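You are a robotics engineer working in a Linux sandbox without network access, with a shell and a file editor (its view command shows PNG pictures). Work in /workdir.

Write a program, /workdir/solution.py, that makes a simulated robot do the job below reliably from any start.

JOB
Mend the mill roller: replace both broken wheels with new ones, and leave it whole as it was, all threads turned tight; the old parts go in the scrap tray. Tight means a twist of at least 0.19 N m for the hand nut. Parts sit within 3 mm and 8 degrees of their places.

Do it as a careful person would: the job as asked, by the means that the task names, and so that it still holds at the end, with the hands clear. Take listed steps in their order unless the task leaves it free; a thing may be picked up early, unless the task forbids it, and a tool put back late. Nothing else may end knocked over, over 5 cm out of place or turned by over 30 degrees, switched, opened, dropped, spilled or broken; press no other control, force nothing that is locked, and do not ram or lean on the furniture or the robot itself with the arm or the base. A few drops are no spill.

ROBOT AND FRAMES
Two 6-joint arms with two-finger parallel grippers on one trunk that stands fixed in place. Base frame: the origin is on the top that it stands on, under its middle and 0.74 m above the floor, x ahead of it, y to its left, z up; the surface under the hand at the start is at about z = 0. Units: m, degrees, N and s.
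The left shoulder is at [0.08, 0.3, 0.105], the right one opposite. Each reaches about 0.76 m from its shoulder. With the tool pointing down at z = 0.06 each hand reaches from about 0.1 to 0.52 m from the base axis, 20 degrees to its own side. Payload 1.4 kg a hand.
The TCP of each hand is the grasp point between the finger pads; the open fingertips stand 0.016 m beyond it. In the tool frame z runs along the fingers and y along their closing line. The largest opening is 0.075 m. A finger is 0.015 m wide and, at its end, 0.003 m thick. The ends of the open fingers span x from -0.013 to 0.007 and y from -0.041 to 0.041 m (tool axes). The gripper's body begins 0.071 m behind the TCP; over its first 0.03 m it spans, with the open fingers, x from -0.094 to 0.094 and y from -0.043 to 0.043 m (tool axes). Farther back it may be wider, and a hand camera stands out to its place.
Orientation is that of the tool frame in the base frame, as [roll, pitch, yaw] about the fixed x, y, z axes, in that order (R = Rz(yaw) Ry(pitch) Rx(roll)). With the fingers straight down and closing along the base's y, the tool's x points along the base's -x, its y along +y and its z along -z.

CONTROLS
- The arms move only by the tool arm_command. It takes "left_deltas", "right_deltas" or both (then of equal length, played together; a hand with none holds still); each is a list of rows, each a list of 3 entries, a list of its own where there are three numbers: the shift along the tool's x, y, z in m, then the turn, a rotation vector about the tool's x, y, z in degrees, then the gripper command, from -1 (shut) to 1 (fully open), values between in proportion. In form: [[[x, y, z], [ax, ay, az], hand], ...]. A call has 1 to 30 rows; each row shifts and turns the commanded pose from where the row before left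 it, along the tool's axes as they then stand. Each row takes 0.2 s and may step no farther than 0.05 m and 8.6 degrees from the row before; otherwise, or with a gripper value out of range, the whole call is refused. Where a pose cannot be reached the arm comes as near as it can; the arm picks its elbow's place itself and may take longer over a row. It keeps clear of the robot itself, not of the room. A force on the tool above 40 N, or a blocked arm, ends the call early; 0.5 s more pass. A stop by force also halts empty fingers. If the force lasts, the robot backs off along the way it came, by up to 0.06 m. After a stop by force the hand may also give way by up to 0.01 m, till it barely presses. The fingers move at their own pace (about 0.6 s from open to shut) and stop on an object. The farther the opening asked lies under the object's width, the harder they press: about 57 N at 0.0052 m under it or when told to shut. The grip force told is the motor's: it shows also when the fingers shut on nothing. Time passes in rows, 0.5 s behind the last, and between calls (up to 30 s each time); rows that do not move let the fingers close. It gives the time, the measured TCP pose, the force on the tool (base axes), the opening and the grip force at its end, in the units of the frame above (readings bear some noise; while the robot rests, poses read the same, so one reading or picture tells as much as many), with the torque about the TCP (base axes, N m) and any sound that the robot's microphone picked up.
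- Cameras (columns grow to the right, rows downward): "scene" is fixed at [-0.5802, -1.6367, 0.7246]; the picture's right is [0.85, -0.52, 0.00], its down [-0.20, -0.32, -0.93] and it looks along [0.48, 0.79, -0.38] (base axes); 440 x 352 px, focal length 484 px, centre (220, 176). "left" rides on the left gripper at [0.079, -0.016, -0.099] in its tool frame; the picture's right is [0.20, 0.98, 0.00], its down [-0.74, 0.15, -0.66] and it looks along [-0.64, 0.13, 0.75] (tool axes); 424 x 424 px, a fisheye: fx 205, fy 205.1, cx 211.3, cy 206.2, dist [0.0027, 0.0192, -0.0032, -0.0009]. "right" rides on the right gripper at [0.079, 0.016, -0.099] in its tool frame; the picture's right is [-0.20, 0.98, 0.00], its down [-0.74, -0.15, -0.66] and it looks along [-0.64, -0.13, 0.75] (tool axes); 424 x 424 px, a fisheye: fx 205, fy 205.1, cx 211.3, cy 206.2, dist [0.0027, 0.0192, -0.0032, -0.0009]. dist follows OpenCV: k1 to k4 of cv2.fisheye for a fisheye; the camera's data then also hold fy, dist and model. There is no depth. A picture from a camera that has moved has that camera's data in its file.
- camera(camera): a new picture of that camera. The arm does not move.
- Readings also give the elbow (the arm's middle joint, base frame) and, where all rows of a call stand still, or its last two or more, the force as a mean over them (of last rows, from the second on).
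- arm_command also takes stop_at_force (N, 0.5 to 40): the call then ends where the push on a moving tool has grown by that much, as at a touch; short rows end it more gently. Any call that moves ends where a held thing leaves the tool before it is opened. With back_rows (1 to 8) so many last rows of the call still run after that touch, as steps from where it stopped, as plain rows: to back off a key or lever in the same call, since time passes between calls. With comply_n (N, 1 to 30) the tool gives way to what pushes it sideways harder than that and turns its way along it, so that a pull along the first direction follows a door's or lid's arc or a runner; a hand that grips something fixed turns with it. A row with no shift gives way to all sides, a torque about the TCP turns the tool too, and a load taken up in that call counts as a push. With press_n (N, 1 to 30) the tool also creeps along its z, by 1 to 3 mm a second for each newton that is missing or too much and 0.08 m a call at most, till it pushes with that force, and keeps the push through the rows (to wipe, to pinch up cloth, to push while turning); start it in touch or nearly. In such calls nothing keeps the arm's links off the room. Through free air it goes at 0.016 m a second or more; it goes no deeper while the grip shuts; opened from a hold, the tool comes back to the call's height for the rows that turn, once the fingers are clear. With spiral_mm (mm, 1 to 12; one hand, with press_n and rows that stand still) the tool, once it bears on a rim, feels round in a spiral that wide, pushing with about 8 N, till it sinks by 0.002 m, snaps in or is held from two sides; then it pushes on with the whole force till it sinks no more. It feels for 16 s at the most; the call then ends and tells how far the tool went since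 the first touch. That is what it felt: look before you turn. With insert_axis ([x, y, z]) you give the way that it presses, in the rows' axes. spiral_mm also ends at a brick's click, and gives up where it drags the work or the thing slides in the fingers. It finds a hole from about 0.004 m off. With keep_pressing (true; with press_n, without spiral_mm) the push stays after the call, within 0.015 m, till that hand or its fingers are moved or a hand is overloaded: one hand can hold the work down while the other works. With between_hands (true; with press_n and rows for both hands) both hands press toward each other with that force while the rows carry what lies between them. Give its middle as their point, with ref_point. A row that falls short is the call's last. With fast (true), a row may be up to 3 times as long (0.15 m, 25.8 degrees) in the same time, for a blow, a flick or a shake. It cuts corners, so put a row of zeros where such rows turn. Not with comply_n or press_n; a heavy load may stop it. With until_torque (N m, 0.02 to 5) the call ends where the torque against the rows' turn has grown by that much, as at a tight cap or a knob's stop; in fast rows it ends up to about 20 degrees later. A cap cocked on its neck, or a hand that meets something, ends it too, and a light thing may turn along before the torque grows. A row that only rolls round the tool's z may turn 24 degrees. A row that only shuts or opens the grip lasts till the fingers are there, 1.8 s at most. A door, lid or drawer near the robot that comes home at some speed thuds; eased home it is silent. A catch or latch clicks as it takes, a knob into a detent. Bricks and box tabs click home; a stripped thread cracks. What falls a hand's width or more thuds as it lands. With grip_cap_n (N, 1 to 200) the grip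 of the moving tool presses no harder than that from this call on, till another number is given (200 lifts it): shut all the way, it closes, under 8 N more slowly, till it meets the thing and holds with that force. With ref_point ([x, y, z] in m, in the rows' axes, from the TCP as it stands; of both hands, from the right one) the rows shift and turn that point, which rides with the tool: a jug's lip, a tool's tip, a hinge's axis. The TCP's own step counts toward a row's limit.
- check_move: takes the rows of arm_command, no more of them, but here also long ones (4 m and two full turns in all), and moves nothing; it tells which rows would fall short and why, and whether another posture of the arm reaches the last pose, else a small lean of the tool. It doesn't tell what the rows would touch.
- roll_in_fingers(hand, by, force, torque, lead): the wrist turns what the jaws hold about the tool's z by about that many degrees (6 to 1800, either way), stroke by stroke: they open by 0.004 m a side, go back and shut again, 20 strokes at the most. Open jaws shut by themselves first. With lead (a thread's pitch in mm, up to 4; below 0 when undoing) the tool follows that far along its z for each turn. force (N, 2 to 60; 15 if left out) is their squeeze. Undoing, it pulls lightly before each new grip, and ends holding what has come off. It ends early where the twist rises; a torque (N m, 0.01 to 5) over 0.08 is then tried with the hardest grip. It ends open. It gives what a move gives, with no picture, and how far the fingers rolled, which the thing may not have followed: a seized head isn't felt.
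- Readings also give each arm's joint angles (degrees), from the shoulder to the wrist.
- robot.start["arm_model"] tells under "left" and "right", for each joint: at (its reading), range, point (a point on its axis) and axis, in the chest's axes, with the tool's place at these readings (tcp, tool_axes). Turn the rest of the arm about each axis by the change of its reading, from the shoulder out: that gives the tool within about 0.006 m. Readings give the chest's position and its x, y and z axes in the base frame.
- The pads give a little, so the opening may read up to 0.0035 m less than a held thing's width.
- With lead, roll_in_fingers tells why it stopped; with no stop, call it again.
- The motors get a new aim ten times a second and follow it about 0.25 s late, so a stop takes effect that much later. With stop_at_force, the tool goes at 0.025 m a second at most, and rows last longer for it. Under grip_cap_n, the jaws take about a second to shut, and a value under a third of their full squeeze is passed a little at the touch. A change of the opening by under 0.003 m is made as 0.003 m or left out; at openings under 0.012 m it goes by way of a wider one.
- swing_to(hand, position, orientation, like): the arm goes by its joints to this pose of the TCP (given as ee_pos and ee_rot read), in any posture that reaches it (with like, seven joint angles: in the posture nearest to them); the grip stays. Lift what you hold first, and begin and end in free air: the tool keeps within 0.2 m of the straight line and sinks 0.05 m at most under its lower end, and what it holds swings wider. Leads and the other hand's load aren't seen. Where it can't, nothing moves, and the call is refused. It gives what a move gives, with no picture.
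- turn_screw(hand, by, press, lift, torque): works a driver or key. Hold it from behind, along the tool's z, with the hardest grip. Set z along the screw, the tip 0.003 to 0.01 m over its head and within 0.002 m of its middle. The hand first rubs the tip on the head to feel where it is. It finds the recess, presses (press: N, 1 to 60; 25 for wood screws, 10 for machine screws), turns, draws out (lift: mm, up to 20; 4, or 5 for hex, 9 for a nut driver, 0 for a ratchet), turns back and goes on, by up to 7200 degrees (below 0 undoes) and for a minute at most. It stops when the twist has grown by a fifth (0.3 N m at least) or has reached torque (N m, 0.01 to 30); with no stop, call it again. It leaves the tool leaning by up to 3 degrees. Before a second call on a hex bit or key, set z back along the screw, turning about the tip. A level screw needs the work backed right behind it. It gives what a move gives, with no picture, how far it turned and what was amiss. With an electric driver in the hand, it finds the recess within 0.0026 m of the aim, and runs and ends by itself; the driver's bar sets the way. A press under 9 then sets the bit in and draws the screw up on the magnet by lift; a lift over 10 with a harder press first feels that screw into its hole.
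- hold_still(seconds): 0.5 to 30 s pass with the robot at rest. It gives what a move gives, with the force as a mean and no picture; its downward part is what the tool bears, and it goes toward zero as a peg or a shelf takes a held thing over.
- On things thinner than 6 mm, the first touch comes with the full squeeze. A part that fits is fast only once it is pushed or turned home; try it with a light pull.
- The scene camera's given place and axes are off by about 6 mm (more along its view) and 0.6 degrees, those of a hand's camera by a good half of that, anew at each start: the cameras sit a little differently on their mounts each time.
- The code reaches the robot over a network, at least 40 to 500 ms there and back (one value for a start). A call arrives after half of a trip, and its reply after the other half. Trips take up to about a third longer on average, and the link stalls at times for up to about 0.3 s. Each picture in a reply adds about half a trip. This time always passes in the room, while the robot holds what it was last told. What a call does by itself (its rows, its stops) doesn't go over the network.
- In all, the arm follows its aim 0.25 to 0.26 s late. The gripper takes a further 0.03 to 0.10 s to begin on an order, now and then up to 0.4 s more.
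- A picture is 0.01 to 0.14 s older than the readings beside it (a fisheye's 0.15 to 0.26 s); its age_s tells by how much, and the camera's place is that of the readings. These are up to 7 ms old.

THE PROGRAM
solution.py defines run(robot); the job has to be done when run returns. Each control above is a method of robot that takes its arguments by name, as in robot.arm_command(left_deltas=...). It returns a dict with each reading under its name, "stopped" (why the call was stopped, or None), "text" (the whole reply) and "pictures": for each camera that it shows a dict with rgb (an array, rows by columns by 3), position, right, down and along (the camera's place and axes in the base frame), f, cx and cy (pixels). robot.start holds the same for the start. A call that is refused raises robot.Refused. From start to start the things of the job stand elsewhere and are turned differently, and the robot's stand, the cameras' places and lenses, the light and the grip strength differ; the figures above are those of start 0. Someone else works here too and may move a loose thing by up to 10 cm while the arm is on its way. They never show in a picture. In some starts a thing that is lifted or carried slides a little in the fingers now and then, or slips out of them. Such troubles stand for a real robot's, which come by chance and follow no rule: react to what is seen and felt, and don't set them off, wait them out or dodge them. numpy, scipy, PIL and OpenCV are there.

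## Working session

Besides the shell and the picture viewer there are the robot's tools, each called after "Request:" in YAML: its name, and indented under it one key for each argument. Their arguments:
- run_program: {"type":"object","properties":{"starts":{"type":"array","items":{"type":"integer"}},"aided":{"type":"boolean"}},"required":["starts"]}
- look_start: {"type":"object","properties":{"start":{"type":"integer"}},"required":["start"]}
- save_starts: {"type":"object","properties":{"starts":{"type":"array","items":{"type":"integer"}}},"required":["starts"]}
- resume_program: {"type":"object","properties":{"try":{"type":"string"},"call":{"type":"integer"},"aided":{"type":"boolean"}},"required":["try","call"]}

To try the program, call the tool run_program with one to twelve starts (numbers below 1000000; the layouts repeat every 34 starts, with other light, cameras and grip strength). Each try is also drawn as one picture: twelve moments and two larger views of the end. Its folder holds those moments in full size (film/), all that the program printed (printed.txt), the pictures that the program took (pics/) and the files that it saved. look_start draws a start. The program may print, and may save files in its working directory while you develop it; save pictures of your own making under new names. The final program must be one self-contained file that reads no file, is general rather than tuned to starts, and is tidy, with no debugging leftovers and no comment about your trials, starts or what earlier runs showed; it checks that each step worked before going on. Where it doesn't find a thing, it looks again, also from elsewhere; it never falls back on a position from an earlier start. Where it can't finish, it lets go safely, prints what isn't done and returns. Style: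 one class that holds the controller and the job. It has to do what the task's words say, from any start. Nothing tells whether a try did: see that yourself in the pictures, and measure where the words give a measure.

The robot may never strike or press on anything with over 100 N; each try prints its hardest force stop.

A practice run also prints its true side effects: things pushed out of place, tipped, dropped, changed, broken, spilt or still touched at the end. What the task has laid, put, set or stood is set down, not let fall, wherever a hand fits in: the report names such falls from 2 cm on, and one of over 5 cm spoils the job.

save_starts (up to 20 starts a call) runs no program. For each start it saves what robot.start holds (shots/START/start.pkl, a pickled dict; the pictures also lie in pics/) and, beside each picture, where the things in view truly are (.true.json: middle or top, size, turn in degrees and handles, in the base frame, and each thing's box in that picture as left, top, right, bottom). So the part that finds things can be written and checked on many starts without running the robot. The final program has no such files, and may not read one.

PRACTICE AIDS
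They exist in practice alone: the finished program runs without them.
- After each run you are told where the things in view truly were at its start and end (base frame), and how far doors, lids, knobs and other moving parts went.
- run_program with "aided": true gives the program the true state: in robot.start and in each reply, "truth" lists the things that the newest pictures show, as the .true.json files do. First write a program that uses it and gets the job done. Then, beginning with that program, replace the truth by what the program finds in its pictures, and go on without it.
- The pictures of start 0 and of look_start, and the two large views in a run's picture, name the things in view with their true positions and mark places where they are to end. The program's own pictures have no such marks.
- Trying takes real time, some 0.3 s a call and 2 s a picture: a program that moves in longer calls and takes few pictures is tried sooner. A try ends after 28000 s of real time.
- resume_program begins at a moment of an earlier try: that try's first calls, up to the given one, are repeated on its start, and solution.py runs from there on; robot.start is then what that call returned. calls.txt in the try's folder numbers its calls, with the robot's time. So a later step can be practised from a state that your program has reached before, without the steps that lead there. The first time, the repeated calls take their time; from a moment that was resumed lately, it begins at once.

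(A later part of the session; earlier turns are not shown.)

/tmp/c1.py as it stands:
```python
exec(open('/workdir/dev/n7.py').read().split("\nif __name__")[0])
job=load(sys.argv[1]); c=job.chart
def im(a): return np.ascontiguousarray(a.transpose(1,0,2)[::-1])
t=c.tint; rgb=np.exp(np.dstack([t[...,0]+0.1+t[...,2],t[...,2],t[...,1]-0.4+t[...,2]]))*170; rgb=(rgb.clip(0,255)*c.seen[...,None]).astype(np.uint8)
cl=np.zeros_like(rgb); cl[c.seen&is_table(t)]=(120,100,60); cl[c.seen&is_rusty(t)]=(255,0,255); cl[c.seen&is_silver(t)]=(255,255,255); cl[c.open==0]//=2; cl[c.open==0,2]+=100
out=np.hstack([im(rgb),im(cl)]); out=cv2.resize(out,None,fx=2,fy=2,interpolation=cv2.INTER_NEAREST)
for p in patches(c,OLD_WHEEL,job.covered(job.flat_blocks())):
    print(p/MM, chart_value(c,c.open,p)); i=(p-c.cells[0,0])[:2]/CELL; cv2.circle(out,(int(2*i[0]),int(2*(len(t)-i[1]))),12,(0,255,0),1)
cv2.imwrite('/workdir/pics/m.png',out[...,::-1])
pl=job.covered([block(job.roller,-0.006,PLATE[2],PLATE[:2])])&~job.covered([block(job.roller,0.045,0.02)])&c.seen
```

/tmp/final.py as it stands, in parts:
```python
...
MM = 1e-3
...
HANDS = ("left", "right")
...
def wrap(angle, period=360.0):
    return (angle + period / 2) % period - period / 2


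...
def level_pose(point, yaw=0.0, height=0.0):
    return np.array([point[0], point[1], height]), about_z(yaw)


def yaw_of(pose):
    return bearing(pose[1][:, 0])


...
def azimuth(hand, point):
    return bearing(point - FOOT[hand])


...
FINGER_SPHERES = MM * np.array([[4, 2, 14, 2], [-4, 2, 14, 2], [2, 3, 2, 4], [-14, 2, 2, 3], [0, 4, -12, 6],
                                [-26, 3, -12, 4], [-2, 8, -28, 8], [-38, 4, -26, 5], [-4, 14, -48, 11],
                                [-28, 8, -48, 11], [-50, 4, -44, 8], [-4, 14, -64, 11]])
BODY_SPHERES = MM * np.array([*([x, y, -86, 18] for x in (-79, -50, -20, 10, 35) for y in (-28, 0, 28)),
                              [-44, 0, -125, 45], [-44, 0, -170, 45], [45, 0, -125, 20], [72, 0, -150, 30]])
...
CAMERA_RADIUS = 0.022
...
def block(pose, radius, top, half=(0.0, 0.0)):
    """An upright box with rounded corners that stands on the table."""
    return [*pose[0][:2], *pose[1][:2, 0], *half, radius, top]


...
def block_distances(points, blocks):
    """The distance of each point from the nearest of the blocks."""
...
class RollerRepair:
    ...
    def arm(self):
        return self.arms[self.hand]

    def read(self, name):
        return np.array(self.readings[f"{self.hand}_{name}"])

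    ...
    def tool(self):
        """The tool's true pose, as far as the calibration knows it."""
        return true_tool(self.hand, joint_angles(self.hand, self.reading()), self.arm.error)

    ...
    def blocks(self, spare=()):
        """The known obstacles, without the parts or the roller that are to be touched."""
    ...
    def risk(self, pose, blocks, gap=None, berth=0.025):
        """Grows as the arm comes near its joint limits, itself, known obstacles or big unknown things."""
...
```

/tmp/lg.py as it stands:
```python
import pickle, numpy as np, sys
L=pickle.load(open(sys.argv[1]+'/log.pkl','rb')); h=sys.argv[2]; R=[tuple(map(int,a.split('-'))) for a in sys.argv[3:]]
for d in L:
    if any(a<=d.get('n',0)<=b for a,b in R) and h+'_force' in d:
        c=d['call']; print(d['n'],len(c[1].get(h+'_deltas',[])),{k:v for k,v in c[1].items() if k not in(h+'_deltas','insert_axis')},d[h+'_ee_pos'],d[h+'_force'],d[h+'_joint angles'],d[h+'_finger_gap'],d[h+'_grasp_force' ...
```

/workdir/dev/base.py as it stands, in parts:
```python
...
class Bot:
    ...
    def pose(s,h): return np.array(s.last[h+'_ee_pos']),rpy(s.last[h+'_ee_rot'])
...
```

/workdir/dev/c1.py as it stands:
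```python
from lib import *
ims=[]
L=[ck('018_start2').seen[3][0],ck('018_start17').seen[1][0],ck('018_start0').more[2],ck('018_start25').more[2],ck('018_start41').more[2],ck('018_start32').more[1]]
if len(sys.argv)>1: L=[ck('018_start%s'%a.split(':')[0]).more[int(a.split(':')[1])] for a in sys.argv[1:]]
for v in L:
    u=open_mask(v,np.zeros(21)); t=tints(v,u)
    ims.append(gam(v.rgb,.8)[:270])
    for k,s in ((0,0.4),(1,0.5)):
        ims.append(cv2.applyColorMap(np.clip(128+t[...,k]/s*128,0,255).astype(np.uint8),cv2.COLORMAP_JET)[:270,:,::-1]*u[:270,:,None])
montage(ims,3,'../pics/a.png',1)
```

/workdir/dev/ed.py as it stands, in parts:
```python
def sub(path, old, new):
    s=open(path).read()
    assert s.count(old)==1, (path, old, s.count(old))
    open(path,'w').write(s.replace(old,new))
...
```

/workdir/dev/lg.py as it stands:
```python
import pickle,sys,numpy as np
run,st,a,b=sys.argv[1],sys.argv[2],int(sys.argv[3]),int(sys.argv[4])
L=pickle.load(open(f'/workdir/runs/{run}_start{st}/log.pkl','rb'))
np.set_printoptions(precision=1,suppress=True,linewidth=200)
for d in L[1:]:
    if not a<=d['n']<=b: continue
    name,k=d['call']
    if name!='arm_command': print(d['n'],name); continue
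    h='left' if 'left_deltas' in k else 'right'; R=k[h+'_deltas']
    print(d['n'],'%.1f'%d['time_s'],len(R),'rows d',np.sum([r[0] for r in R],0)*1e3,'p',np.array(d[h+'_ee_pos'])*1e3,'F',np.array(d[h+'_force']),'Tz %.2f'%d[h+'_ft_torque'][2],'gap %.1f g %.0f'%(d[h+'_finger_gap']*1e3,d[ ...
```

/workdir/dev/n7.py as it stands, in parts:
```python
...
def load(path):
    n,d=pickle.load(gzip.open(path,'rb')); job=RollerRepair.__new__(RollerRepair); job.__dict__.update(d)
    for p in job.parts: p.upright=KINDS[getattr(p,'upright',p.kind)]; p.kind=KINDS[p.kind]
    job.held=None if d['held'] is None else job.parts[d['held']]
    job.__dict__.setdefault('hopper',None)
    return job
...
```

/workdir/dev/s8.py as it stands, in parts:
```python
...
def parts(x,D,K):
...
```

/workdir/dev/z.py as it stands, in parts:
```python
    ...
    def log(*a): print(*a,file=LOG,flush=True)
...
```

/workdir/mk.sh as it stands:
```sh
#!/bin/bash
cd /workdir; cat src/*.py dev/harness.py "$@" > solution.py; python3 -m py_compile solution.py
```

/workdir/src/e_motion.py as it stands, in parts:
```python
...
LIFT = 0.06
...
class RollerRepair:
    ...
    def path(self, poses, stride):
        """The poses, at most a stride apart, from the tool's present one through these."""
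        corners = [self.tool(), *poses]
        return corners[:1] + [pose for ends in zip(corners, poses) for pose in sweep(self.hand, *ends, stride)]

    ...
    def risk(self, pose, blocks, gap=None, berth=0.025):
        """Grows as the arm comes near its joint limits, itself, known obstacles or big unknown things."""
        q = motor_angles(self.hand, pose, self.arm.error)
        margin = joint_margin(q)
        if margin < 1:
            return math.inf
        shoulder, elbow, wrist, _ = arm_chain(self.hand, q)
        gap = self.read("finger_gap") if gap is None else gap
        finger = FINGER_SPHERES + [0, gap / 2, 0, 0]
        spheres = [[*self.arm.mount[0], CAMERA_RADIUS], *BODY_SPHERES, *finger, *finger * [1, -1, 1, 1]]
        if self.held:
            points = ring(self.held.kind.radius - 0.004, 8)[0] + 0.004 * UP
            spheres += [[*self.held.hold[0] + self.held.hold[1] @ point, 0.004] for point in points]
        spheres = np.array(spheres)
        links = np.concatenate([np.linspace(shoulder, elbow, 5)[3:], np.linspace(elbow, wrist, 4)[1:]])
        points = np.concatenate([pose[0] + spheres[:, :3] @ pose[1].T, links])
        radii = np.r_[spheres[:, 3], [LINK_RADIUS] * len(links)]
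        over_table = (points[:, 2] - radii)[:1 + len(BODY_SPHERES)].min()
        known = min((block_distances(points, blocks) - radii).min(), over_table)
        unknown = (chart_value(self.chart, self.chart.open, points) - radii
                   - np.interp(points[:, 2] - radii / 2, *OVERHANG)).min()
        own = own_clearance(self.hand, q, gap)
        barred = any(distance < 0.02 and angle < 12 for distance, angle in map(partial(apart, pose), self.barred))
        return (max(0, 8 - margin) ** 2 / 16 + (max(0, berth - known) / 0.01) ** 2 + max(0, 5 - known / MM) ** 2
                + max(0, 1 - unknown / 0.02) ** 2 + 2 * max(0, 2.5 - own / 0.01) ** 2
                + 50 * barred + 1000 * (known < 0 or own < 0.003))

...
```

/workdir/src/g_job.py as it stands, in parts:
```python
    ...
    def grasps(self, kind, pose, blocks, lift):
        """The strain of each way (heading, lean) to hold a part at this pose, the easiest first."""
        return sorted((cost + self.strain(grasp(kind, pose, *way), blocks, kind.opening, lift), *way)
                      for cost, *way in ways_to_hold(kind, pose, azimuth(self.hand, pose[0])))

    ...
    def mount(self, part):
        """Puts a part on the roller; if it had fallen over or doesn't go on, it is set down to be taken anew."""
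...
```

Request:
run_program:
  starts: [690,705,708,710,687,711]

```text
start 690: the program ran to its end; ended at 943 s after 505 calls; force stops 0; side effects: none; picture: runs/056_start690/film.png
truly, at the start (base frame, m): crusher wheel middle [0.225, -0.15, 0.034], turned -90.0 degrees; crusher wheel middle [0.225, -0.15, 0.061], turned -90.0 degrees; crusher wheel middle [0.118, -0.034, 0.009], turned 76.0 degrees; crusher wheel middle [0.199, 0.207, 0.009], turned -132.0 degrees; drive gear middle [0.225, -0.15, 0.141], turned -90.0 degrees; hand nut middle [0.223, -0.15, 0.163], turned -90.0 degrees; broken wheel middle [0.225, -0.15, 0.088], turned -90.0 degrees; broken wheel middle [0.225, -0.15, 0.115], turned -90.0 degrees; scrap top [0.19, -0.45, 0.004], turned -90.0 degrees; leaflet middle [0.488, -0.463, 0.133], turned -95.0 degrees; apple mill hopper middle [0.5, 0.29, 0.072], turned -82.0 degrees; scrap tray middle [0.19, -0.45, 0.015], turned -90.0 degrees
truly, at the end (base frame, m): crusher wheel middle [0.225, -0.15, 0.034], turned -90.0 degrees; crusher wheel middle [0.225, -0.15, 0.061], turned -90.0 degrees; crusher wheel middle [0.225, -0.15, 0.115], turned 1.0 degrees; crusher wheel middle [0.225, -0.15, 0.088], turned 180.0 degrees; drive gear middle [0.225, -0.15, 0.141], turned -89.0 degrees; hand nut middle [0.223, -0.151, 0.163], turned -73.0 degrees; broken wheel middle [0.193, -0.414, 0.013], turned 131.0 degrees; scrap top [0.19, -0.45, 0.004], turned -90.0 degrees; scrap tray middle [0.19, -0.45, 0.015], turned -90.0 degrees; apple mill hopper middle [0.5, 0.29, 0.072], turned -82.0 degrees; leaflet middle [0.488, -0.463, 0.133], turned -95.0 degrees
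Trying again: the new wheel slipped out of the fingers
The roller is mended.

start 705: the program ran to its end; ended at 1073 s after 587 calls; force stops 0; side effects: none; picture: runs/056_start705/film.png
truly, at the start (base frame, m): crusher wheel middle [0.225, -0.2, 0.034], turned -90.0 degrees; crusher wheel middle [0.225, -0.2, 0.061], turned -90.0 degrees; crusher wheel middle [0.186, -0.027, 0.009], turned -81.0 degrees; crusher wheel middle [0.266, 0.192, 0.009], turned -172.0 degrees; drive gear middle [0.225, -0.2, 0.141], turned -90.0 degrees; hand nut middle [0.223, -0.2, 0.163], turned -90.0 degrees; broken wheel middle [0.225, -0.2, 0.088], turned -90.0 degrees; broken wheel middle [0.225, -0.2, 0.115], turned -90.0 degrees; scrap top [0.19, -0.5, 0.004], turned -90.0 degrees; apple mill hopper middle [0.5, 0.24, 0.072], turned -82.0 degrees; leaflet middle [0.409, -0.495, 0.133], turned -93.0 degrees; scrap tray middle [0.19, -0.5, 0.015], turned -90.0 degrees
truly, at the end (base frame, m): crusher wheel middle [0.225, -0.2, 0.034], turned -90.0 degrees; crusher wheel middle [0.225, -0.2, 0.061], turned -90.0 degrees; crusher wheel middle [0.225, -0.2, 0.115], turned -91.0 degrees; crusher wheel middle [0.225, -0.2, 0.088], turned -180.0 degrees; drive gear middle [0.225, -0.2, 0.141], turned -89.0 degrees; hand nut middle [0.224, -0.199, 0.163], turned -136.0 degrees; broken wheel middle [0.192, -0.464, 0.013], turned 160.0 degrees; broken wheel middle [0.193, -0.535, 0.013], turned 151.0 degrees; scrap top [0.19, -0.5, 0.004], turned -90.0 degrees; leaflet middle [0.409, -0.495, 0.133], turned -93.0 degrees; scrap tray middle [0.19, -0.5, 0.015], turned -90.0 degrees; apple mill hopper middle [0.5, 0.24, 0.072], turned -82.0 degrees
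The roller is mended.

start 708: the program ran to its end; ended at 1919 s after 948 calls; force stops 0; side effects: none; picture: runs/056_start708/film.png
truly, at the start (base frame, m): crusher wheel middle [0.225, -0.2, 0.034], turned -90.0 degrees; crusher wheel middle [0.225, -0.2, 0.061], turned -90.0 degrees; crusher wheel middle [0.176, 0.016, 0.009], turned -91.0 degrees; crusher wheel middle [0.276, 0.044, 0.009], turned 100.0 degrees; drive gear middle [0.225, -0.2, 0.141], turned -90.0 degrees; hand nut middle [0.223, -0.2, 0.163], turned -90.0 degrees; broken wheel middle [0.225, -0.2, 0.088], turned -90.0 degrees; broken wheel middle [0.225, -0.2, 0.115], turned -90.0 degrees; scrap top [0.19, -0.5, 0.004], turned -90.0 degrees; leaflet middle [0.429, -0.362, 0.133], turned -81.0 degrees; apple mill hopper middle [0.5, 0.24, 0.072], turned -82.0 degrees; scrap tray middle [0.19, -0.5, 0.015], turned -90.0 degrees
truly, at the end (base frame, m): crusher wheel middle [0.225, -0.2, 0.034], turned -90.0 degrees; crusher wheel middle [0.225, -0.2, 0.061], turned -90.0 degrees; crusher wheel middle [0.225, -0.2, 0.115], turned -179.0 degrees; crusher wheel middle [0.225, -0.2, 0.088], turned 90.0 degrees; drive gear middle [0.225, -0.2, 0.141], turned -89.0 degrees; hand nut middle [0.225, -0.202, 0.163], turned -12.0 degrees; leaflet middle [0.429, -0.362, 0.133], turned -81.0 degrees; scrap tray middle [0.19, -0.5, 0.015], turned -90.0 degrees; apple mill hopper middle [0.502, 0.24, 0.072], turned -81.0 degrees
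Trying again: the hand nut slipped out of the fingers
The roller is mended.

start 710: the program ran to its end; ended at 925 s after 481 calls; force stops 0; side effects: none; picture: runs/056_start710/film.png
truly, at the start (base frame, m): crusher wheel middle [0.225, -0.15, 0.034], turned -90.0 degrees; crusher wheel middle [0.225, -0.15, 0.061], turned -90.0 degrees; crusher wheel middle [0.369, -0.048, 0.009], turned 70.0 degrees; crusher wheel middle [0.11, 0.112, 0.009], turned 4.0 degrees; drive gear middle [0.225, -0.15, 0.141], turned -90.0 degrees; hand nut middle [0.223, -0.15, 0.163], turned -90.0 degrees; broken wheel middle [0.225, -0.15, 0.088], turned -90.0 degrees; broken wheel middle [0.225, -0.15, 0.115], turned -90.0 degrees; scrap top [0.19, -0.45, 0.004], turned -90.0 degrees; apple mill hopper middle [0.5, 0.29, 0.072], turned -82.0 degrees; leaflet middle [0.428, -0.529, 0.133], turned -83.0 degrees; scrap tray middle [0.19, -0.45, 0.015], turned -90.0 degrees
truly, at the end (base frame, m): crusher wheel middle [0.225, -0.15, 0.034], turned -90.0 degrees; crusher wheel middle [0.225, -0.15, 0.061], turned -90.0 degrees; crusher wheel middle [0.225, -0.15, 0.115], turned 90.0 degrees; crusher wheel middle [0.225, -0.15, 0.088], turned -90.0 degrees; drive gear middle [0.225, -0.15, 0.141], turned -89.0 degrees; hand nut middle [0.224, -0.151, 0.163], turned -45.0 degrees; broken wheel middle [0.193, -0.483, 0.013], turned 155.0 degrees; apple mill hopper middle [0.5, 0.29, 0.072], turned -82.0 degrees; scrap tray middle [0.19, -0.45, 0.015], turned -90.0 degrees
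The roller is mended.

start 687: the program ran to its end; ended at 1743 s after 1078 calls; force stops 0; side effects: none; picture: runs/056_start687/film.png
truly, at the start (base frame, m): crusher wheel middle [0.125, -0.2, 0.034], turned -90.0 degrees; spacer middle [0.125, -0.2, 0.048], turned -90.0 degrees; crusher wheel middle [0.125, -0.2, 0.061], turned -90.0 degrees; spacer middle [0.125, -0.2, 0.075], turned -90.0 degrees; crusher wheel middle [0.174, 0.209, 0.009], turned -49.0 degrees; spacer middle [0.125, -0.2, 0.101], turned -90.0 degrees; crusher wheel middle [0.069, -0.078, 0.009], turned 1.0 degrees; spacer middle [0.125, -0.2, 0.128], turned -90.0 degrees; drive gear middle [0.125, -0.2, 0.141], turned -90.0 degrees; hand nut middle [0.123, -0.2, 0.163], turned -90.0 degrees; broken wheel middle [0.125, -0.2, 0.088], turned -90.0 degrees; broken wheel middle [0.125, -0.2, 0.115], turned -90.0 degrees; scrap top [0.09, -0.5, 0.004], turned -90.0 degrees; apple mill hopper middle [0.398, 0.24, 0.072], turned -82.0 degrees; leaflet middle [0.336, -0.543, 0.133], turned -76.0 degrees; scrap tray middle [0.09, -0.5, 0.015], turned -90.0 degrees
truly, at the end (base frame, m): crusher wheel middle [0.125, -0.2, 0.034], turned -90.0 degrees; spacer middle [0.125, -0.2, 0.048], turned -90.0 degrees; crusher wheel middle [0.125, -0.2, 0.061], turned -90.0 degrees; spacer middle [0.125, -0.2, 0.075], turned -90.0 degrees; crusher wheel middle [0.125, -0.2, 0.088], turned -90.0 degrees; spacer middle [0.125, -0.2, 0.101], turned -90.0 degrees; crusher wheel middle [0.125, -0.2, 0.115], turned 0.0 degrees; spacer middle [0.125, -0.2, 0.128], turned -89.0 degrees; drive gear middle [0.125, -0.2, 0.141], turned -89.0 degrees; hand nut middle [0.123,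 -0.201, 0.163], turned -60.0 degrees; broken wheel middle [0.091, -0.465, 0.013], turned -156.0 degrees; broken wheel middle [0.091, -0.537, 0.013], turned 159.0 degrees; scrap top [0.09, -0.5, 0.004], turned -90.0 degrees; apple mill hopper middle [0.398, 0.24, 0.072], turned -82.0 degrees
The roller is mended.

start 711: the program ran to its end; ended at 1245 s after 648 calls; force stops 0; side effects: none; picture: runs/056_start711/film.png
truly, at the start (base frame, m): crusher wheel middle [0.225, -0.2, 0.034], turned -90.0 degrees; crusher wheel middle [0.225, -0.2, 0.061], turned -90.0 degrees; crusher wheel middle [0.23, -0.049, 0.009], turned 36.0 degrees; crusher wheel middle [0.425, -0.025, 0.009], turned 129.0 degrees; broken wheel middle [0.225, -0.2, 0.088], turned -90.0 degrees; broken wheel middle [0.225, -0.2, 0.115], turned -90.0 degrees; apple mill hopper middle [0.5, 0.24, 0.072], turned -82.0 degrees; leaflet middle [0.426, -0.543, 0.133], turned -95.0 degrees; scrap tray middle [0.19, -0.5, 0.015], turned -90.0 degrees
truly, at the end (base frame, m): crusher wheel middle [0.225, -0.2, 0.034], turned -90.0 degrees; crusher wheel middle [0.225, -0.2, 0.061], turned -90.0 degrees; crusher wheel middle [0.225, -0.2, 0.115], turned 0.0 degrees; crusher wheel middle [0.225, -0.2, 0.088], turned 90.0 degrees; drive gear middle [0.225, -0.2, 0.141], turned -89.0 degrees; hand nut middle [0.223, -0.2, 0.163], turned -88.0 degrees; scrap tray middle [0.19, -0.5, 0.015], turned -90.0 degrees; apple mill hopper middle [0.5, 0.24, 0.072], turned -82.0 degrees
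Trying again: the hand nut slipped out of the fingers
Trying again: stopped in row 3 (right hand): the arm was blocked; the commanded pose is now the measured one
The roller is mended.
```

```bash
cd /workdir; grep -A60 SLIP runs/056_start708/trace.txt | grep -v -e ' turn ' | cut -c1-170 | head -50; echo; grep -A42 SLIP runs/056_start711/trace.txt | cut -c1-190; grep -B8 -A5 blocked runs/056_start711/trace.txt | cut -c1-190 | head -5
```

```text
 263  523s SLIP hand nut (234.9 -69.9 199.6|-68.6 t0.9)
 263  523s TROUBLE the hand nut slipped out of the fingers
 263  523s == remove hand nut 0
 266  528s on shaft hand nut None
 283  561s survey tray (183.7 -500.1 0.0|90.0 t0.0)
 283  561s find hand nut (55.9 -119.7 12.0|0.0 t0.0)
 284  563s grasp hand nut roll -19 lean 10
 286  568s examine#30 hand nut 90 exp (57.6 -122.9 0.0|25.2 t0.0) got (57.7 -122.7 -1.3|25.2 t0.9) share 0.80 good 100 
 287  572s grasp hand nut roll -66 lean -35
 289  577s examine#31 hand nut 90 exp (57.7 -122.7 -1.3|25.2 t0.0) got (57.2 -123.4 2.7|24.5 t0.8) share 0.72 good 65 
 294  586s take gap 47.3 at (57.2 -123.4 2.7|24.5 t0.0) hold [-14.74  -0.    30.61]
 301  612s press (4,) {} (126.1 -695.8 -5.5|-165.2 t1.2) [-0.7  2.3  3.6]
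 303  616s == remove gear 1
 303  616s grasp gear roll -27 lean 20
 314  640s take gap 55.0 at (216.0 -199.4 133.0|-89.8 t0.0) hold [ 0.85 -0.   19.5 ]
 320  654s press (4,) {} (142.1 -74.6 -0.9|-25.6 t0.0) [-0.3 -0.2  8.7]
 322  658s == remove spacer 2
 322  658s grasp spacer roll -27 lean 20
 331  677s take gap 28.5 at (216.0 -199.4 123.0|-89.8 t0.0) hold [ 1.77 -0.   20.87]
 337  690s press (4,) {} (233.0 -54.4 -2.0|-55.8 t0.2) [-0.3 -0.8  4.4]
 339  693s == remove broken wheel 3
 339  693s grasp broken wheel roll -27 lean 20
 345  706s press (2,) {'rows': 5}  [-0.4  0.6  3.5]
 346  708s take gap 30.5 at (216.0 -199.4 107.7|-89.8 t0.0) hold [ 4.02  0.   24.61]
 352  724s press (4,) {} (183.7 -534.9 3.2|-157.8 t0.2) [-3.   1.1  7. ]
 354  728s == remove spacer 4
 354  728s grasp spacer roll -27 lean 25
 362  748s take gap 28.5 at (216.0 -199.4 96.5|-89.8 t0.0) hold [ 2.87  0.   21.73]
 368  762s press (4,) {} (328.8 -30.6 -4.8|-80.9 t0.6) [-0.1  0.3  9.3]
 370  767s == remove broken wheel 5
 370  767s grasp broken wheel roll -33 lean 30
 380  787s press (2,) {'rows': 5}  [0.1 1.1 3.8]
 381  789s take gap 30.7 at (216.0 -199.4 80.3|-89.8 t0.0) hold [ 4.3   0.   25.33]
 387  804s press (4,) {} (184.4 -467.0 4.4|-173.3 t0.7) [0.  0.4 2.9]
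 389  807s == mount new wheel 6
 390  809s grasp new wheel roll 1 lean 15
 393  820s examine#32 new wheel exp (260.1 38.9 0.0|0.0 t0.0) got (262.7 41.4 -4.6|10.7 t1.3) share 0.89 good 94 
 394  822s grasp new wheel roll -37 lean 25
 396  827s examine#33 new wheel exp (262.7 41.4 -4.6|10.7 t0.0) got (261.6 41.9 -4.1|10.3 t0.6) share 0.82 good 75 
 402  837s press (2,) {'rows': 5}  [ 0.4 -0.2  1.3]
 403  839s take gap 30.2 at (261.6 41.9 -1.7|10.3 t0.0) hold [ 3.61  0.   24.33]
 406  847s examine#34 new wheel HELD (215.7 -202.6 169.6|0.3 t0.4) got (217.4 -202.5 166.0|0.1 t1.7) share 0.58 good 67 
 408  849s examine#35 new wheel HELD (216.0 -198.4 170.8|1.0 t0.1) got (216.7 -198.3 170.5|1.3 t1.0) share 0.65 good 75 
 413  859s press (6,) {'rows': 10} (215.1 -199.6 127.1|-0.1 t0.1) [-0.9  0.1  1. ]
 415  864s press (6,) {} (215.1 -199.1 77.5|0.2 t0.2) [-2.6 -0.1  8.6]
 417  869s == mount spacer 4
 418  871s grasp spacer roll -30 lean 20
 420  876s examine#36 spacer exp (328.8 -30.6 0.0|-80.9 t0.0) got (328.7 -30.9 -5.6|-83.9 t0.8) share 0.95 good 72 
 420  876s grasp spacer roll -33 lean 20
 422  880s examine#37 spacer exp (328.7 -30.9 -5.6|-83.9 t0.0) got (328.6 -30.4 -5.7|-84.0 t0.9) share 0.96 good 73 

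 412  751s SLIP hand nut (368.5 -218.8 59.4|-113.4 t0.1)
 412  751s TROUBLE the hand nut slipped out of the fingers
 412  751s == mount hand nut 0
 415  758s on shaft hand nut None
 417  760s find hand nut (304.8 -278.4 12.0|0.0 t0.0)
 418  762s grasp hand nut roll 31 lean 25
 420  767s examine#37 hand nut 180 exp (309.6 -279.2 0.0|16.6 t0.0) got (309.9 -279.1 -2.0|16.5 t1.3) share 0.86 good 101 
 421  771s grasp hand nut roll -60 lean -35
 424  780s examine#38 hand nut 180 exp (309.9 -279.1 -2.0|16.5 t0.0) got (309.0 -279.7 2.8|16.8 t0.2) share 0.92 good 97 
 425  781s STOP stopped in row 3 (right hand): the arm was blocked; the commanded pose is now the measured one (316.6 -289.0 28.5|124.8 t145.1)
 426  782s TROUBLE stopped in row 3 (right hand): the arm was blocked; the commanded pose is now the measured one
 426  782s == mount hand nut 0
 427  784s grasp hand nut roll 12 lean 5
 430  793s examine#39 hand nut 180 exp (309.0 -279.7 2.8|16.8 t0.0) got (309.8 -278.1 -0.5|16.5 t0.8) share 0.74 good 96 
 430  793s grasp hand nut roll 11 lean 5
 432  796s examine#40 hand nut 180 exp (309.8 -278.1 -0.5|16.5 t0.0) got (309.3 -278.4 -0.0|17.0 t1.5) share 0.74 good 84 
 438  804s press (2,) {'rows': 5}  [ 1.  -0.9  1. ]
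 439  805s take gap 47.0 at (309.3 -278.4 3.2|17.0 t0.0) hold [ 6.55 -0.   15.68]
 445  829s press (4,) {} (200.9 -58.5 3.4|145.9 t0.1) [-0.7  0.9  3.9]
 447  832s == mount hand nut 0
 448  834s grasp hand nut roll -22 lean 15
 450  838s examine#41 hand nut 180 exp (200.5 -58.6 0.0|2.3 t0.0) got (200.6 -58.5 -1.2|2.3 t1.1) share 0.92 good 100 
 451  842s grasp hand nut roll -21 lean 45
 453  845s examine#42 hand nut 180 exp (200.6 -58.5 -1.2|2.3 t0.0) got (198.4 -58.3 -1.4|-0.0 t0.4) share 0.73 good 74 
 459  854s press (2,) {'rows': 5}  [-0.7  1.7 -3.5]
 460  855s take gap 47.0 at (198.4 -58.3 2.6|-0.0 t0.0) hold [ 3.39  0.   21.24]
 466  871s press (4,) {} (317.5 -78.2 1.4|134.3 t1.7) [-1.4  0.   3.6]
 468  874s == mount hand nut 0
 469  875s grasp hand nut roll -50 lean 15
 471  878s examine#43 hand nut 90 exp (317.3 -76.7 0.0|134.1 t0.0) got (316.8 -76.5 -0.2|133.8 t1.6) share 0.75 good 80 
 472  882s grasp hand nut roll -87 lean 45
 474  886s examine#44 hand nut 90 exp (316.8 -76.5 -0.2|133.8 t0.0) got (314.5 -76.4 -0.1|132.8 t1.0) share 0.91 good 91 
 479  893s take gap 47.5 at (314.5 -76.4 -0.1|132.8 t0.0) hold [17.34  0.   26.98]
 485  911s press (4,) {} (233.5 -57.5 -0.5|-39.6 t1.3) [-0.1  0.4  4.8]
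 487  913s == mount hand nut 0
 488  915s grasp hand nut roll -22 lean 15
 490  919s examine#45 hand nut exp (232.2 -56.2 0.0|32.7 t0.0) got (230.9 -56.6 -1.6|69.3 t0.4) share 0.99 good 76 
 491  923s grasp hand nut roll -22 lean 15
 493  925s examine#46 hand nut exp (230.9 -56.6 -1.6|69.3 t0.0) got (230.9 -55.8 -1.0|69.5 t1.3) share 0.77 good 59 
 498  932s take gap 47.3 at (230.9 -55.8 -1.0|69.5 t0.0) hold [-5.36 -0.   21.85]
 501  938s examine#47 hand nut HELD (215.1 -199.0 171.5|75.1 t0.2) got (216.4 -197.5 171.4|75.2 t1.8) share 0.88 good 57 
 505  946s press (4,) {} (215.2 -196.9 157.0|132.1 t0.5) [1.  0.4 5.3]
 506  947s press (4,) {'rows': 2} (216.5 -196.3 156.8|113.7 t0.5) [-0.9 -1.1  3.7]
 412  751s TROUBLE the hand nut slipped out of the fingers
 412  751s == mount hand nut 0
 415  758s on shaft hand nut None
 417  760s find hand nut (304.8 -278.4 12.0|0.0 t0.0)
 418  762s grasp hand nut roll 31 lean 25
```

```bash
cd /workdir; python3 /tmp/lg.py runs/056_start708 left 1-14 | cut -c1-170; python3 - <<'E'
import pickle,numpy as np
L=pickle.load(open('/workdir/runs/056_start708/log.pkl','rb'))
print(L[0]['left_ee_pos'],L[0]['right_ee_pos'])
for d in L[1:]:
    if 'right_ee_pos' in d:
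        p=np.array(d['right_ee_pos'])
        if np.linalg.norm(p[:2]-[.5,.24])<0.33: print(d['n'],p,d['right_force'])
E
python3 /tmp/lg.py runs/056_start711 right 422-426 | cut -c1-250; python3 /tmp/c1.py runs/056_start711/ck_mount0_426.pkz
```

```text
1 2 {'grip_cap_n': 200} [0.3065, 0.2971, 0.136] [-0.1, 0.0, 0.7] [0.3, 4.0, 0.0, 97.9, 78.1, 89.6, 0.5] 0.0145 0.2  
2 7 {} [0.3056, 0.2971, 0.3083] [0.8, -0.8, 1.1] [0.7, -14.6, 0.0, 76.5, 82.4, 90.0, 0.3] 0.0145 0.1  
3 3 {} [0.243, 0.3001, 0.3078] [0.0, 0.2, 2.3] [-0.2, -30.6, 0.0, 87.2, 82.0, 89.7, -0.5] 0.0145 0.1  
4 2 {'grip_cap_n': 200} [0.2425, 0.3002, 0.306] [1.0, 0.4, -1.6] [-0.2, -30.7, 0.0, 87.6, 82.0, 89.7, -0.6] 0.075 0.1  
5 0 {'right_deltas': [[[0.0, 0.0, 0.0], [0.0, 0.0, 0.0], -0.6], [[0.0, 0.0, 0.0], [0.0, 0.0, 0.0], -0.6]], 'grip_cap_n': 200} [0.2425, 0.3002, 0.306] [0.2, 0.7, -1.8] [-0
6 0 {'right_deltas': [[[0.000485013885471286, 8.955704912005924e-05, -0.028295087192836632], [0.11976076348702788, -3.905945240663982, -0.4340948717073525], -0.6], [[-0.0
7 0 {'right_deltas': [[[0.01696344098074981, 0.0001837071590021777, -0.011962189793970554], [-0.04218325844085149, -1.773877766544027, -0.011879477948285401], -0.6], [[0.
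8 0 {'right_deltas': [[[0.0, 0.0, 0.0], [0.0, 0.0, 0.0], 1.0], [[0.0, 0.0, 0.0], [0.0, 0.0, 0.0], 1.0]], 'grip_cap_n': 200} [0.2425, 0.3002, 0.306] [0.0, -0.6, -2.2] [-0.
9 0 {'right_deltas': [[[0.009416297066114188, 0.018398505225882045, 0.006619641823281064], [-3.794745815054049, 2.4919023351201828, -4.511762260154327], 1.0], [[0.0091066
11 9 {} [0.2597, 0.4952, 0.3317] [-0.8, -1.5, -4.0] [-44.2, -7.9, 0.0, 66.4, 82.2, 90.3, 0.4] 0.075 0.0  
12 0 {'right_deltas': [[[-0.01858415217030826, 0.001551922554413443, 0.010015886369305976], [-0.34012888980198097, 2.335685280726037, -0.6415211864563028], 1.0]]} [0.2596
13 0 {'right_deltas': [[[0.009676678500164848, 0.0011509629507567287, 0.017189633607210875], [-0.07055407998591508, 5.650018341736169, -0.38572776884253585], 1.0], [[0.0,
[0.3065, 0.2972, 0.136] [0.3071, -0.2973, 0.1306]
364 [ 0.3316 -0.0323  0.0892] [-0.6, -0.4, 0.9]
366 [ 0.3369 -0.0245  0.0371] [0.5, -0.4, 2.5]
367 [ 0.3325 -0.0257  0.0341] [2.8, 3.1, 0.0]
368 [ 0.3336 -0.025   0.0229] [-0.1, 0.3, 9.3]
369 [ 0.3338 -0.0249  0.0235] [0.8, -0.6, -0.6]
370 [ 0.3348 -0.0244  0.0686] [1.0, 0.1, -1.5]
371 [ 0.3342 -0.0243  0.0693] [1.7, 2.4, 0.2]
392 [0.2695 0.0447 0.1066] [-0.9, -1.6, 0.8]
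394 [0.2695 0.0447 0.1066] [-0.2, -1.6, -0.2]
395 [0.2655 0.0474 0.0576] [1.4, 2.8, 0.4]
397 [0.2657 0.05   0.0351] [1.4, -0.2, 2.1]
398 [0.2633 0.0483 0.0307] [1.3, 2.2, 0.1]
399 [0.2651 0.0497 0.0331] [0.6, -0.7, -1.5]
400 [0.265  0.0493 0.0339] [0.5, 1.5, -1.1]
401 [0.2649 0.0495 0.0339] [-0.3, -0.4, -1.6]
402 [0.2647 0.0487 0.0312] [0.4, -0.2, 1.3]
403 [0.2645 0.0488 0.0303] [-0.6, -0.3, 0.0]
404 [0.2659 0.0477 0.0864] [-1.0, 0.0, -2.5]
419 [ 0.3326 -0.0278  0.0872] [-2.3, -1.6, -0.2]
421 [ 0.3345 -0.0242  0.0512] [-0.2, -1.0, 1.6]
423 [ 0.3349 -0.0247  0.0205] [-0.5, -0.6, 1.2]
424 [ 0.3347 -0.0246  0.0203] [-1.0, -1.4, 0.9]
425 [ 0.3354 -0.025   0.0202] [1.2, 1.8, 2.4]
426 [ 0.3349 -0.0246  0.0203] [1.7, 2.9, 2.7]
427 [ 0.3354 -0.0233  0.0221] [1.4, 1.1, 3.8]
428 [ 0.3349 -0.0252  0.0798] [0.3, -0.9, -1.8]
422 30 {} [0.3103, -0.2907, 0.0674] [-0.8, 0.5, 1.1] [-13.9, 21.8, 0.0, 101.3, 77.4, 73.3, 30.2] 0.0659 0.0  
423 5 {} [0.3197, -0.2887, 0.042] [-3.5, 1.1, 1.5] [-15.9, 30.9, 0.0, 99.0, 77.9, 69.3, 34.3] 0.0659 0.0  
425 3 {} [0.3208, -0.29, 0.0246] [1.1, -0.1, -0.6] [-16.2, 32.6, 0.0, 100.6, 74.4, 69.2, 34.5] 0.0659 0.2 stopped in row 3 (right hand): the arm was blocked; the commanded pose is now the measured one 
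426 2 {} [0.3202, -0.2889, 0.0407] [-0.1, -0.9, -1.6] [-16.0, 31.0, 0.0, 99.2, 77.5, 69.2, 34.4] 0.0659 0.1  
[-95.  287.7  10.2] 0.10221546
[ 183.4 -460.7   10.2] 0.1475127
```

View /workdir/runs/056_start708/film.png

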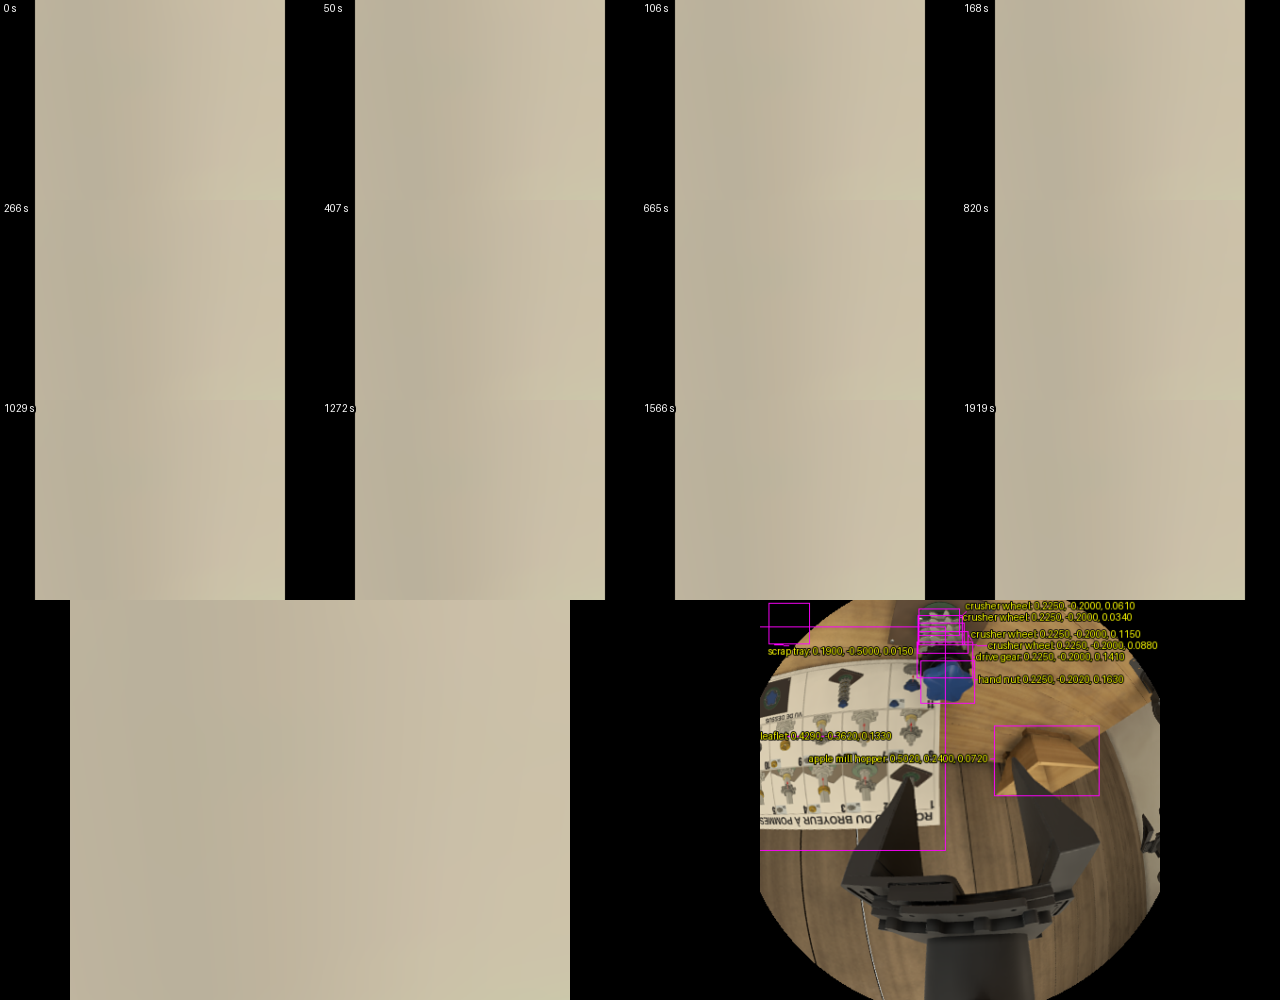

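```bash
cd /workdir; cat > /tmp/h1.py <<'E'
exec(open('/workdir/dev/n7.py').read().split("\nif __name")[0])
job=load('/workdir/runs/056_start708/ck_end.pkz'); print(job.hopper and (job.hopper[0],yaw_of(job.hopper)), job.roller[0])
L=pickle.load(open('/workdir/runs/056_start708/log.pkl','rb'))
B=[block(level_pose((.5,.24),-82),0,0.143,(.132,.132))]
out=[]
for d in L:
    for h in HANDS:
        if h+'_ee_pos' not in d: continue
        job.readings=d; job.hand=h; pose=job.tool()
        finger = FINGER_SPHERES + [0, job.read('finger_gap') / 2, 0, 0]
        S=np.array([[*job.arm.mount[0], CAMERA_RADIUS], *BODY_SPHERES, *finger, *finger * [1, -1, 1, 1]])
        dd=block_distances(pose[0]+S[:,:3]@pose[1].T,B)-S[:,3]
        out.append((round(dd.min()/MM),d.get('n',0),h,int(dd.argmin())))
print(sorted(out)[:10])
job=load('/workdir/runs/056_start711/ck_mount0_426.pkz')
L=pickle.load(open('/workdir/runs/056_start711/log.pkl','rb'))
job.readings=L[425]; pose=job.tool(); finger = FINGER_SPHERES + [0, job.read('finger_gap') / 2, 0, 0]
S=np.array([[*job.arm.mount[0], CAMERA_RADIUS], *BODY_SPHERES, *finger, *finger * [1, -1, 1, 1]])
P=pose[0]+S[:,:3]@pose[1].T
for i in (0,13,14,15,16,17,18,19): print(i,(P[i]/MM).round(),S[i,3]/MM)
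print((P[:,2]-S[:,3]).min(), job.risk(pose,job.blocks([job.parts[0]])))
print(L[425]['text'][-400:])
E
python3 /tmp/h1.py; ls runs/056_start711/film
```

```text
(array([0.5, 0.2, 0. ]), 4.0) [ 0.2 -0.2  0. ]
[(11, 0, 'left', 27), (14, 1, 'left', 27), (42, 546, 'right', 17), (42, 547, 'right', 17), (42, 548, 'right', 17), (44, 545, 'right', 17), (49, 550, 'right', 17), (50, 549, 'right', 17), (62, 543, 'right', 17), (71, 427, 'right', 3)]
0 [ 324. -273.  155.] 22.0
13 [ 305. -322.  119.] 18.0
14 [ 328. -306.  119.] 18.0
15 [ 351. -290.  119.] 18.0
16 [ 378. -378.  106.] 45.0
17 [ 392. -399.  143.] 45.0
18 [ 336. -318.  157.] 20.0
19 [ 331. -311.  193.] 30.0
0.012631487680518872 89.14420850078913
, 0.0, 100.6, 74.4, 69.2, 34.5]
right_elbow: [0.2159, -0.3451, 0.328]
right joints allow a turn about the tool's z of: [80.0, -160.0]
the right forearm leant on something, up to 41 N
chest position: [-0.0002, -0.0001, 0.1049]
chest axes: [[1.0, 0.0, 0.0], [0.0, 1.0, 0.0], [0.0, 0.0, 1.0]]
stops so far: 1
stopped in row 3 (right hand): the arm was blocked; the commanded pose is now the measured one
00_0s.png
01_34s.png
02_88s.png
03_128s.png
04_185s.png
05_293s.png
06_407s.png
07_624s.png
08_732s.png
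09_867s.png
10_1074s.png
11_1245s.png
```

View /workdir/pics/m.png

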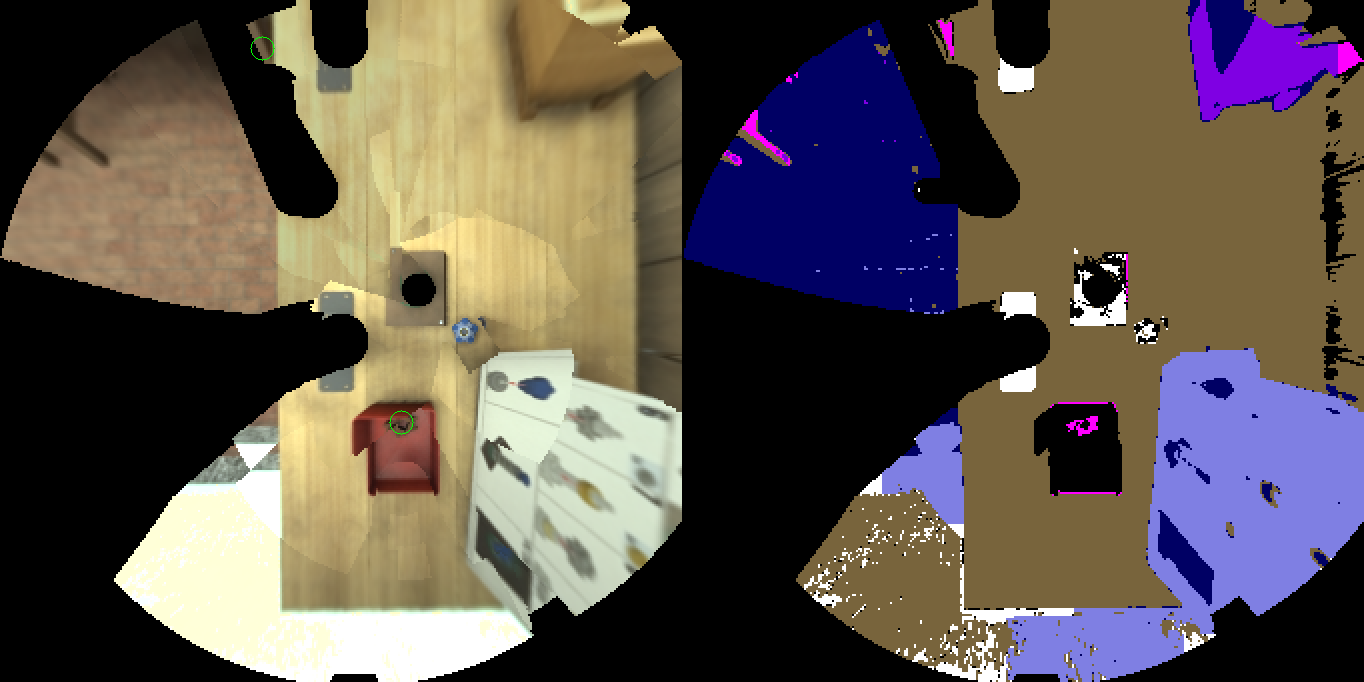

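```bash
cd /workdir; cat > /tmp/e3.py <<'E'
import sys; sys.path.insert(0,'/workdir/dev')
from ed import *
sub('/workdir/src/e_motion.py','''                + max(0, 1 - unknown / 0.02) ** 2 + 2 * max(0, 2.5 - own / 0.01) ** 2
                + 50 * barred''','''                + max(0, 1 - unknown / 0.02) ** 2 + 4 * max(0, -4 - unknown / 0.01) ** 2
                + 2 * max(0, 2.5 - own / 0.01) ** 2 + 50 * barred''')
E
python3 /tmp/e3.py; cat > /tmp/h2.py <<'E'
exec(open('/workdir/dev/n7.py').read().split("\nif __name")[0])
job=load('/workdir/runs/056_start711/ck_mount0_426.pkz')
L=pickle.load(open('/workdir/runs/056_start711/log.pkl','rb')); job.readings=L[426]; job.barred=[]
p=job.parts[0]; az=azimuth(job.hand,p.pose[0])
for s,h,l in job.grasps(p.kind,p.pose,job.blocks([p]),LIFT)[:6]: print(round(s),round(wrap(h-az)),l)
E
python3 /tmp/h2.py; grep -l "leant on" runs/05*/log.pkl; cp -r src src_v11; ./mk.sh dev/z.py dev/z1.py; rm -rf runs/056_*/pics runs/056_*/film
```

```text
92 12 5
455 -60 -35
1056 48 45
1064 84 -35
1126 48 5
1193 84 5
runs/056_start708/log.pkl
runs/056_start711/log.pkl
```

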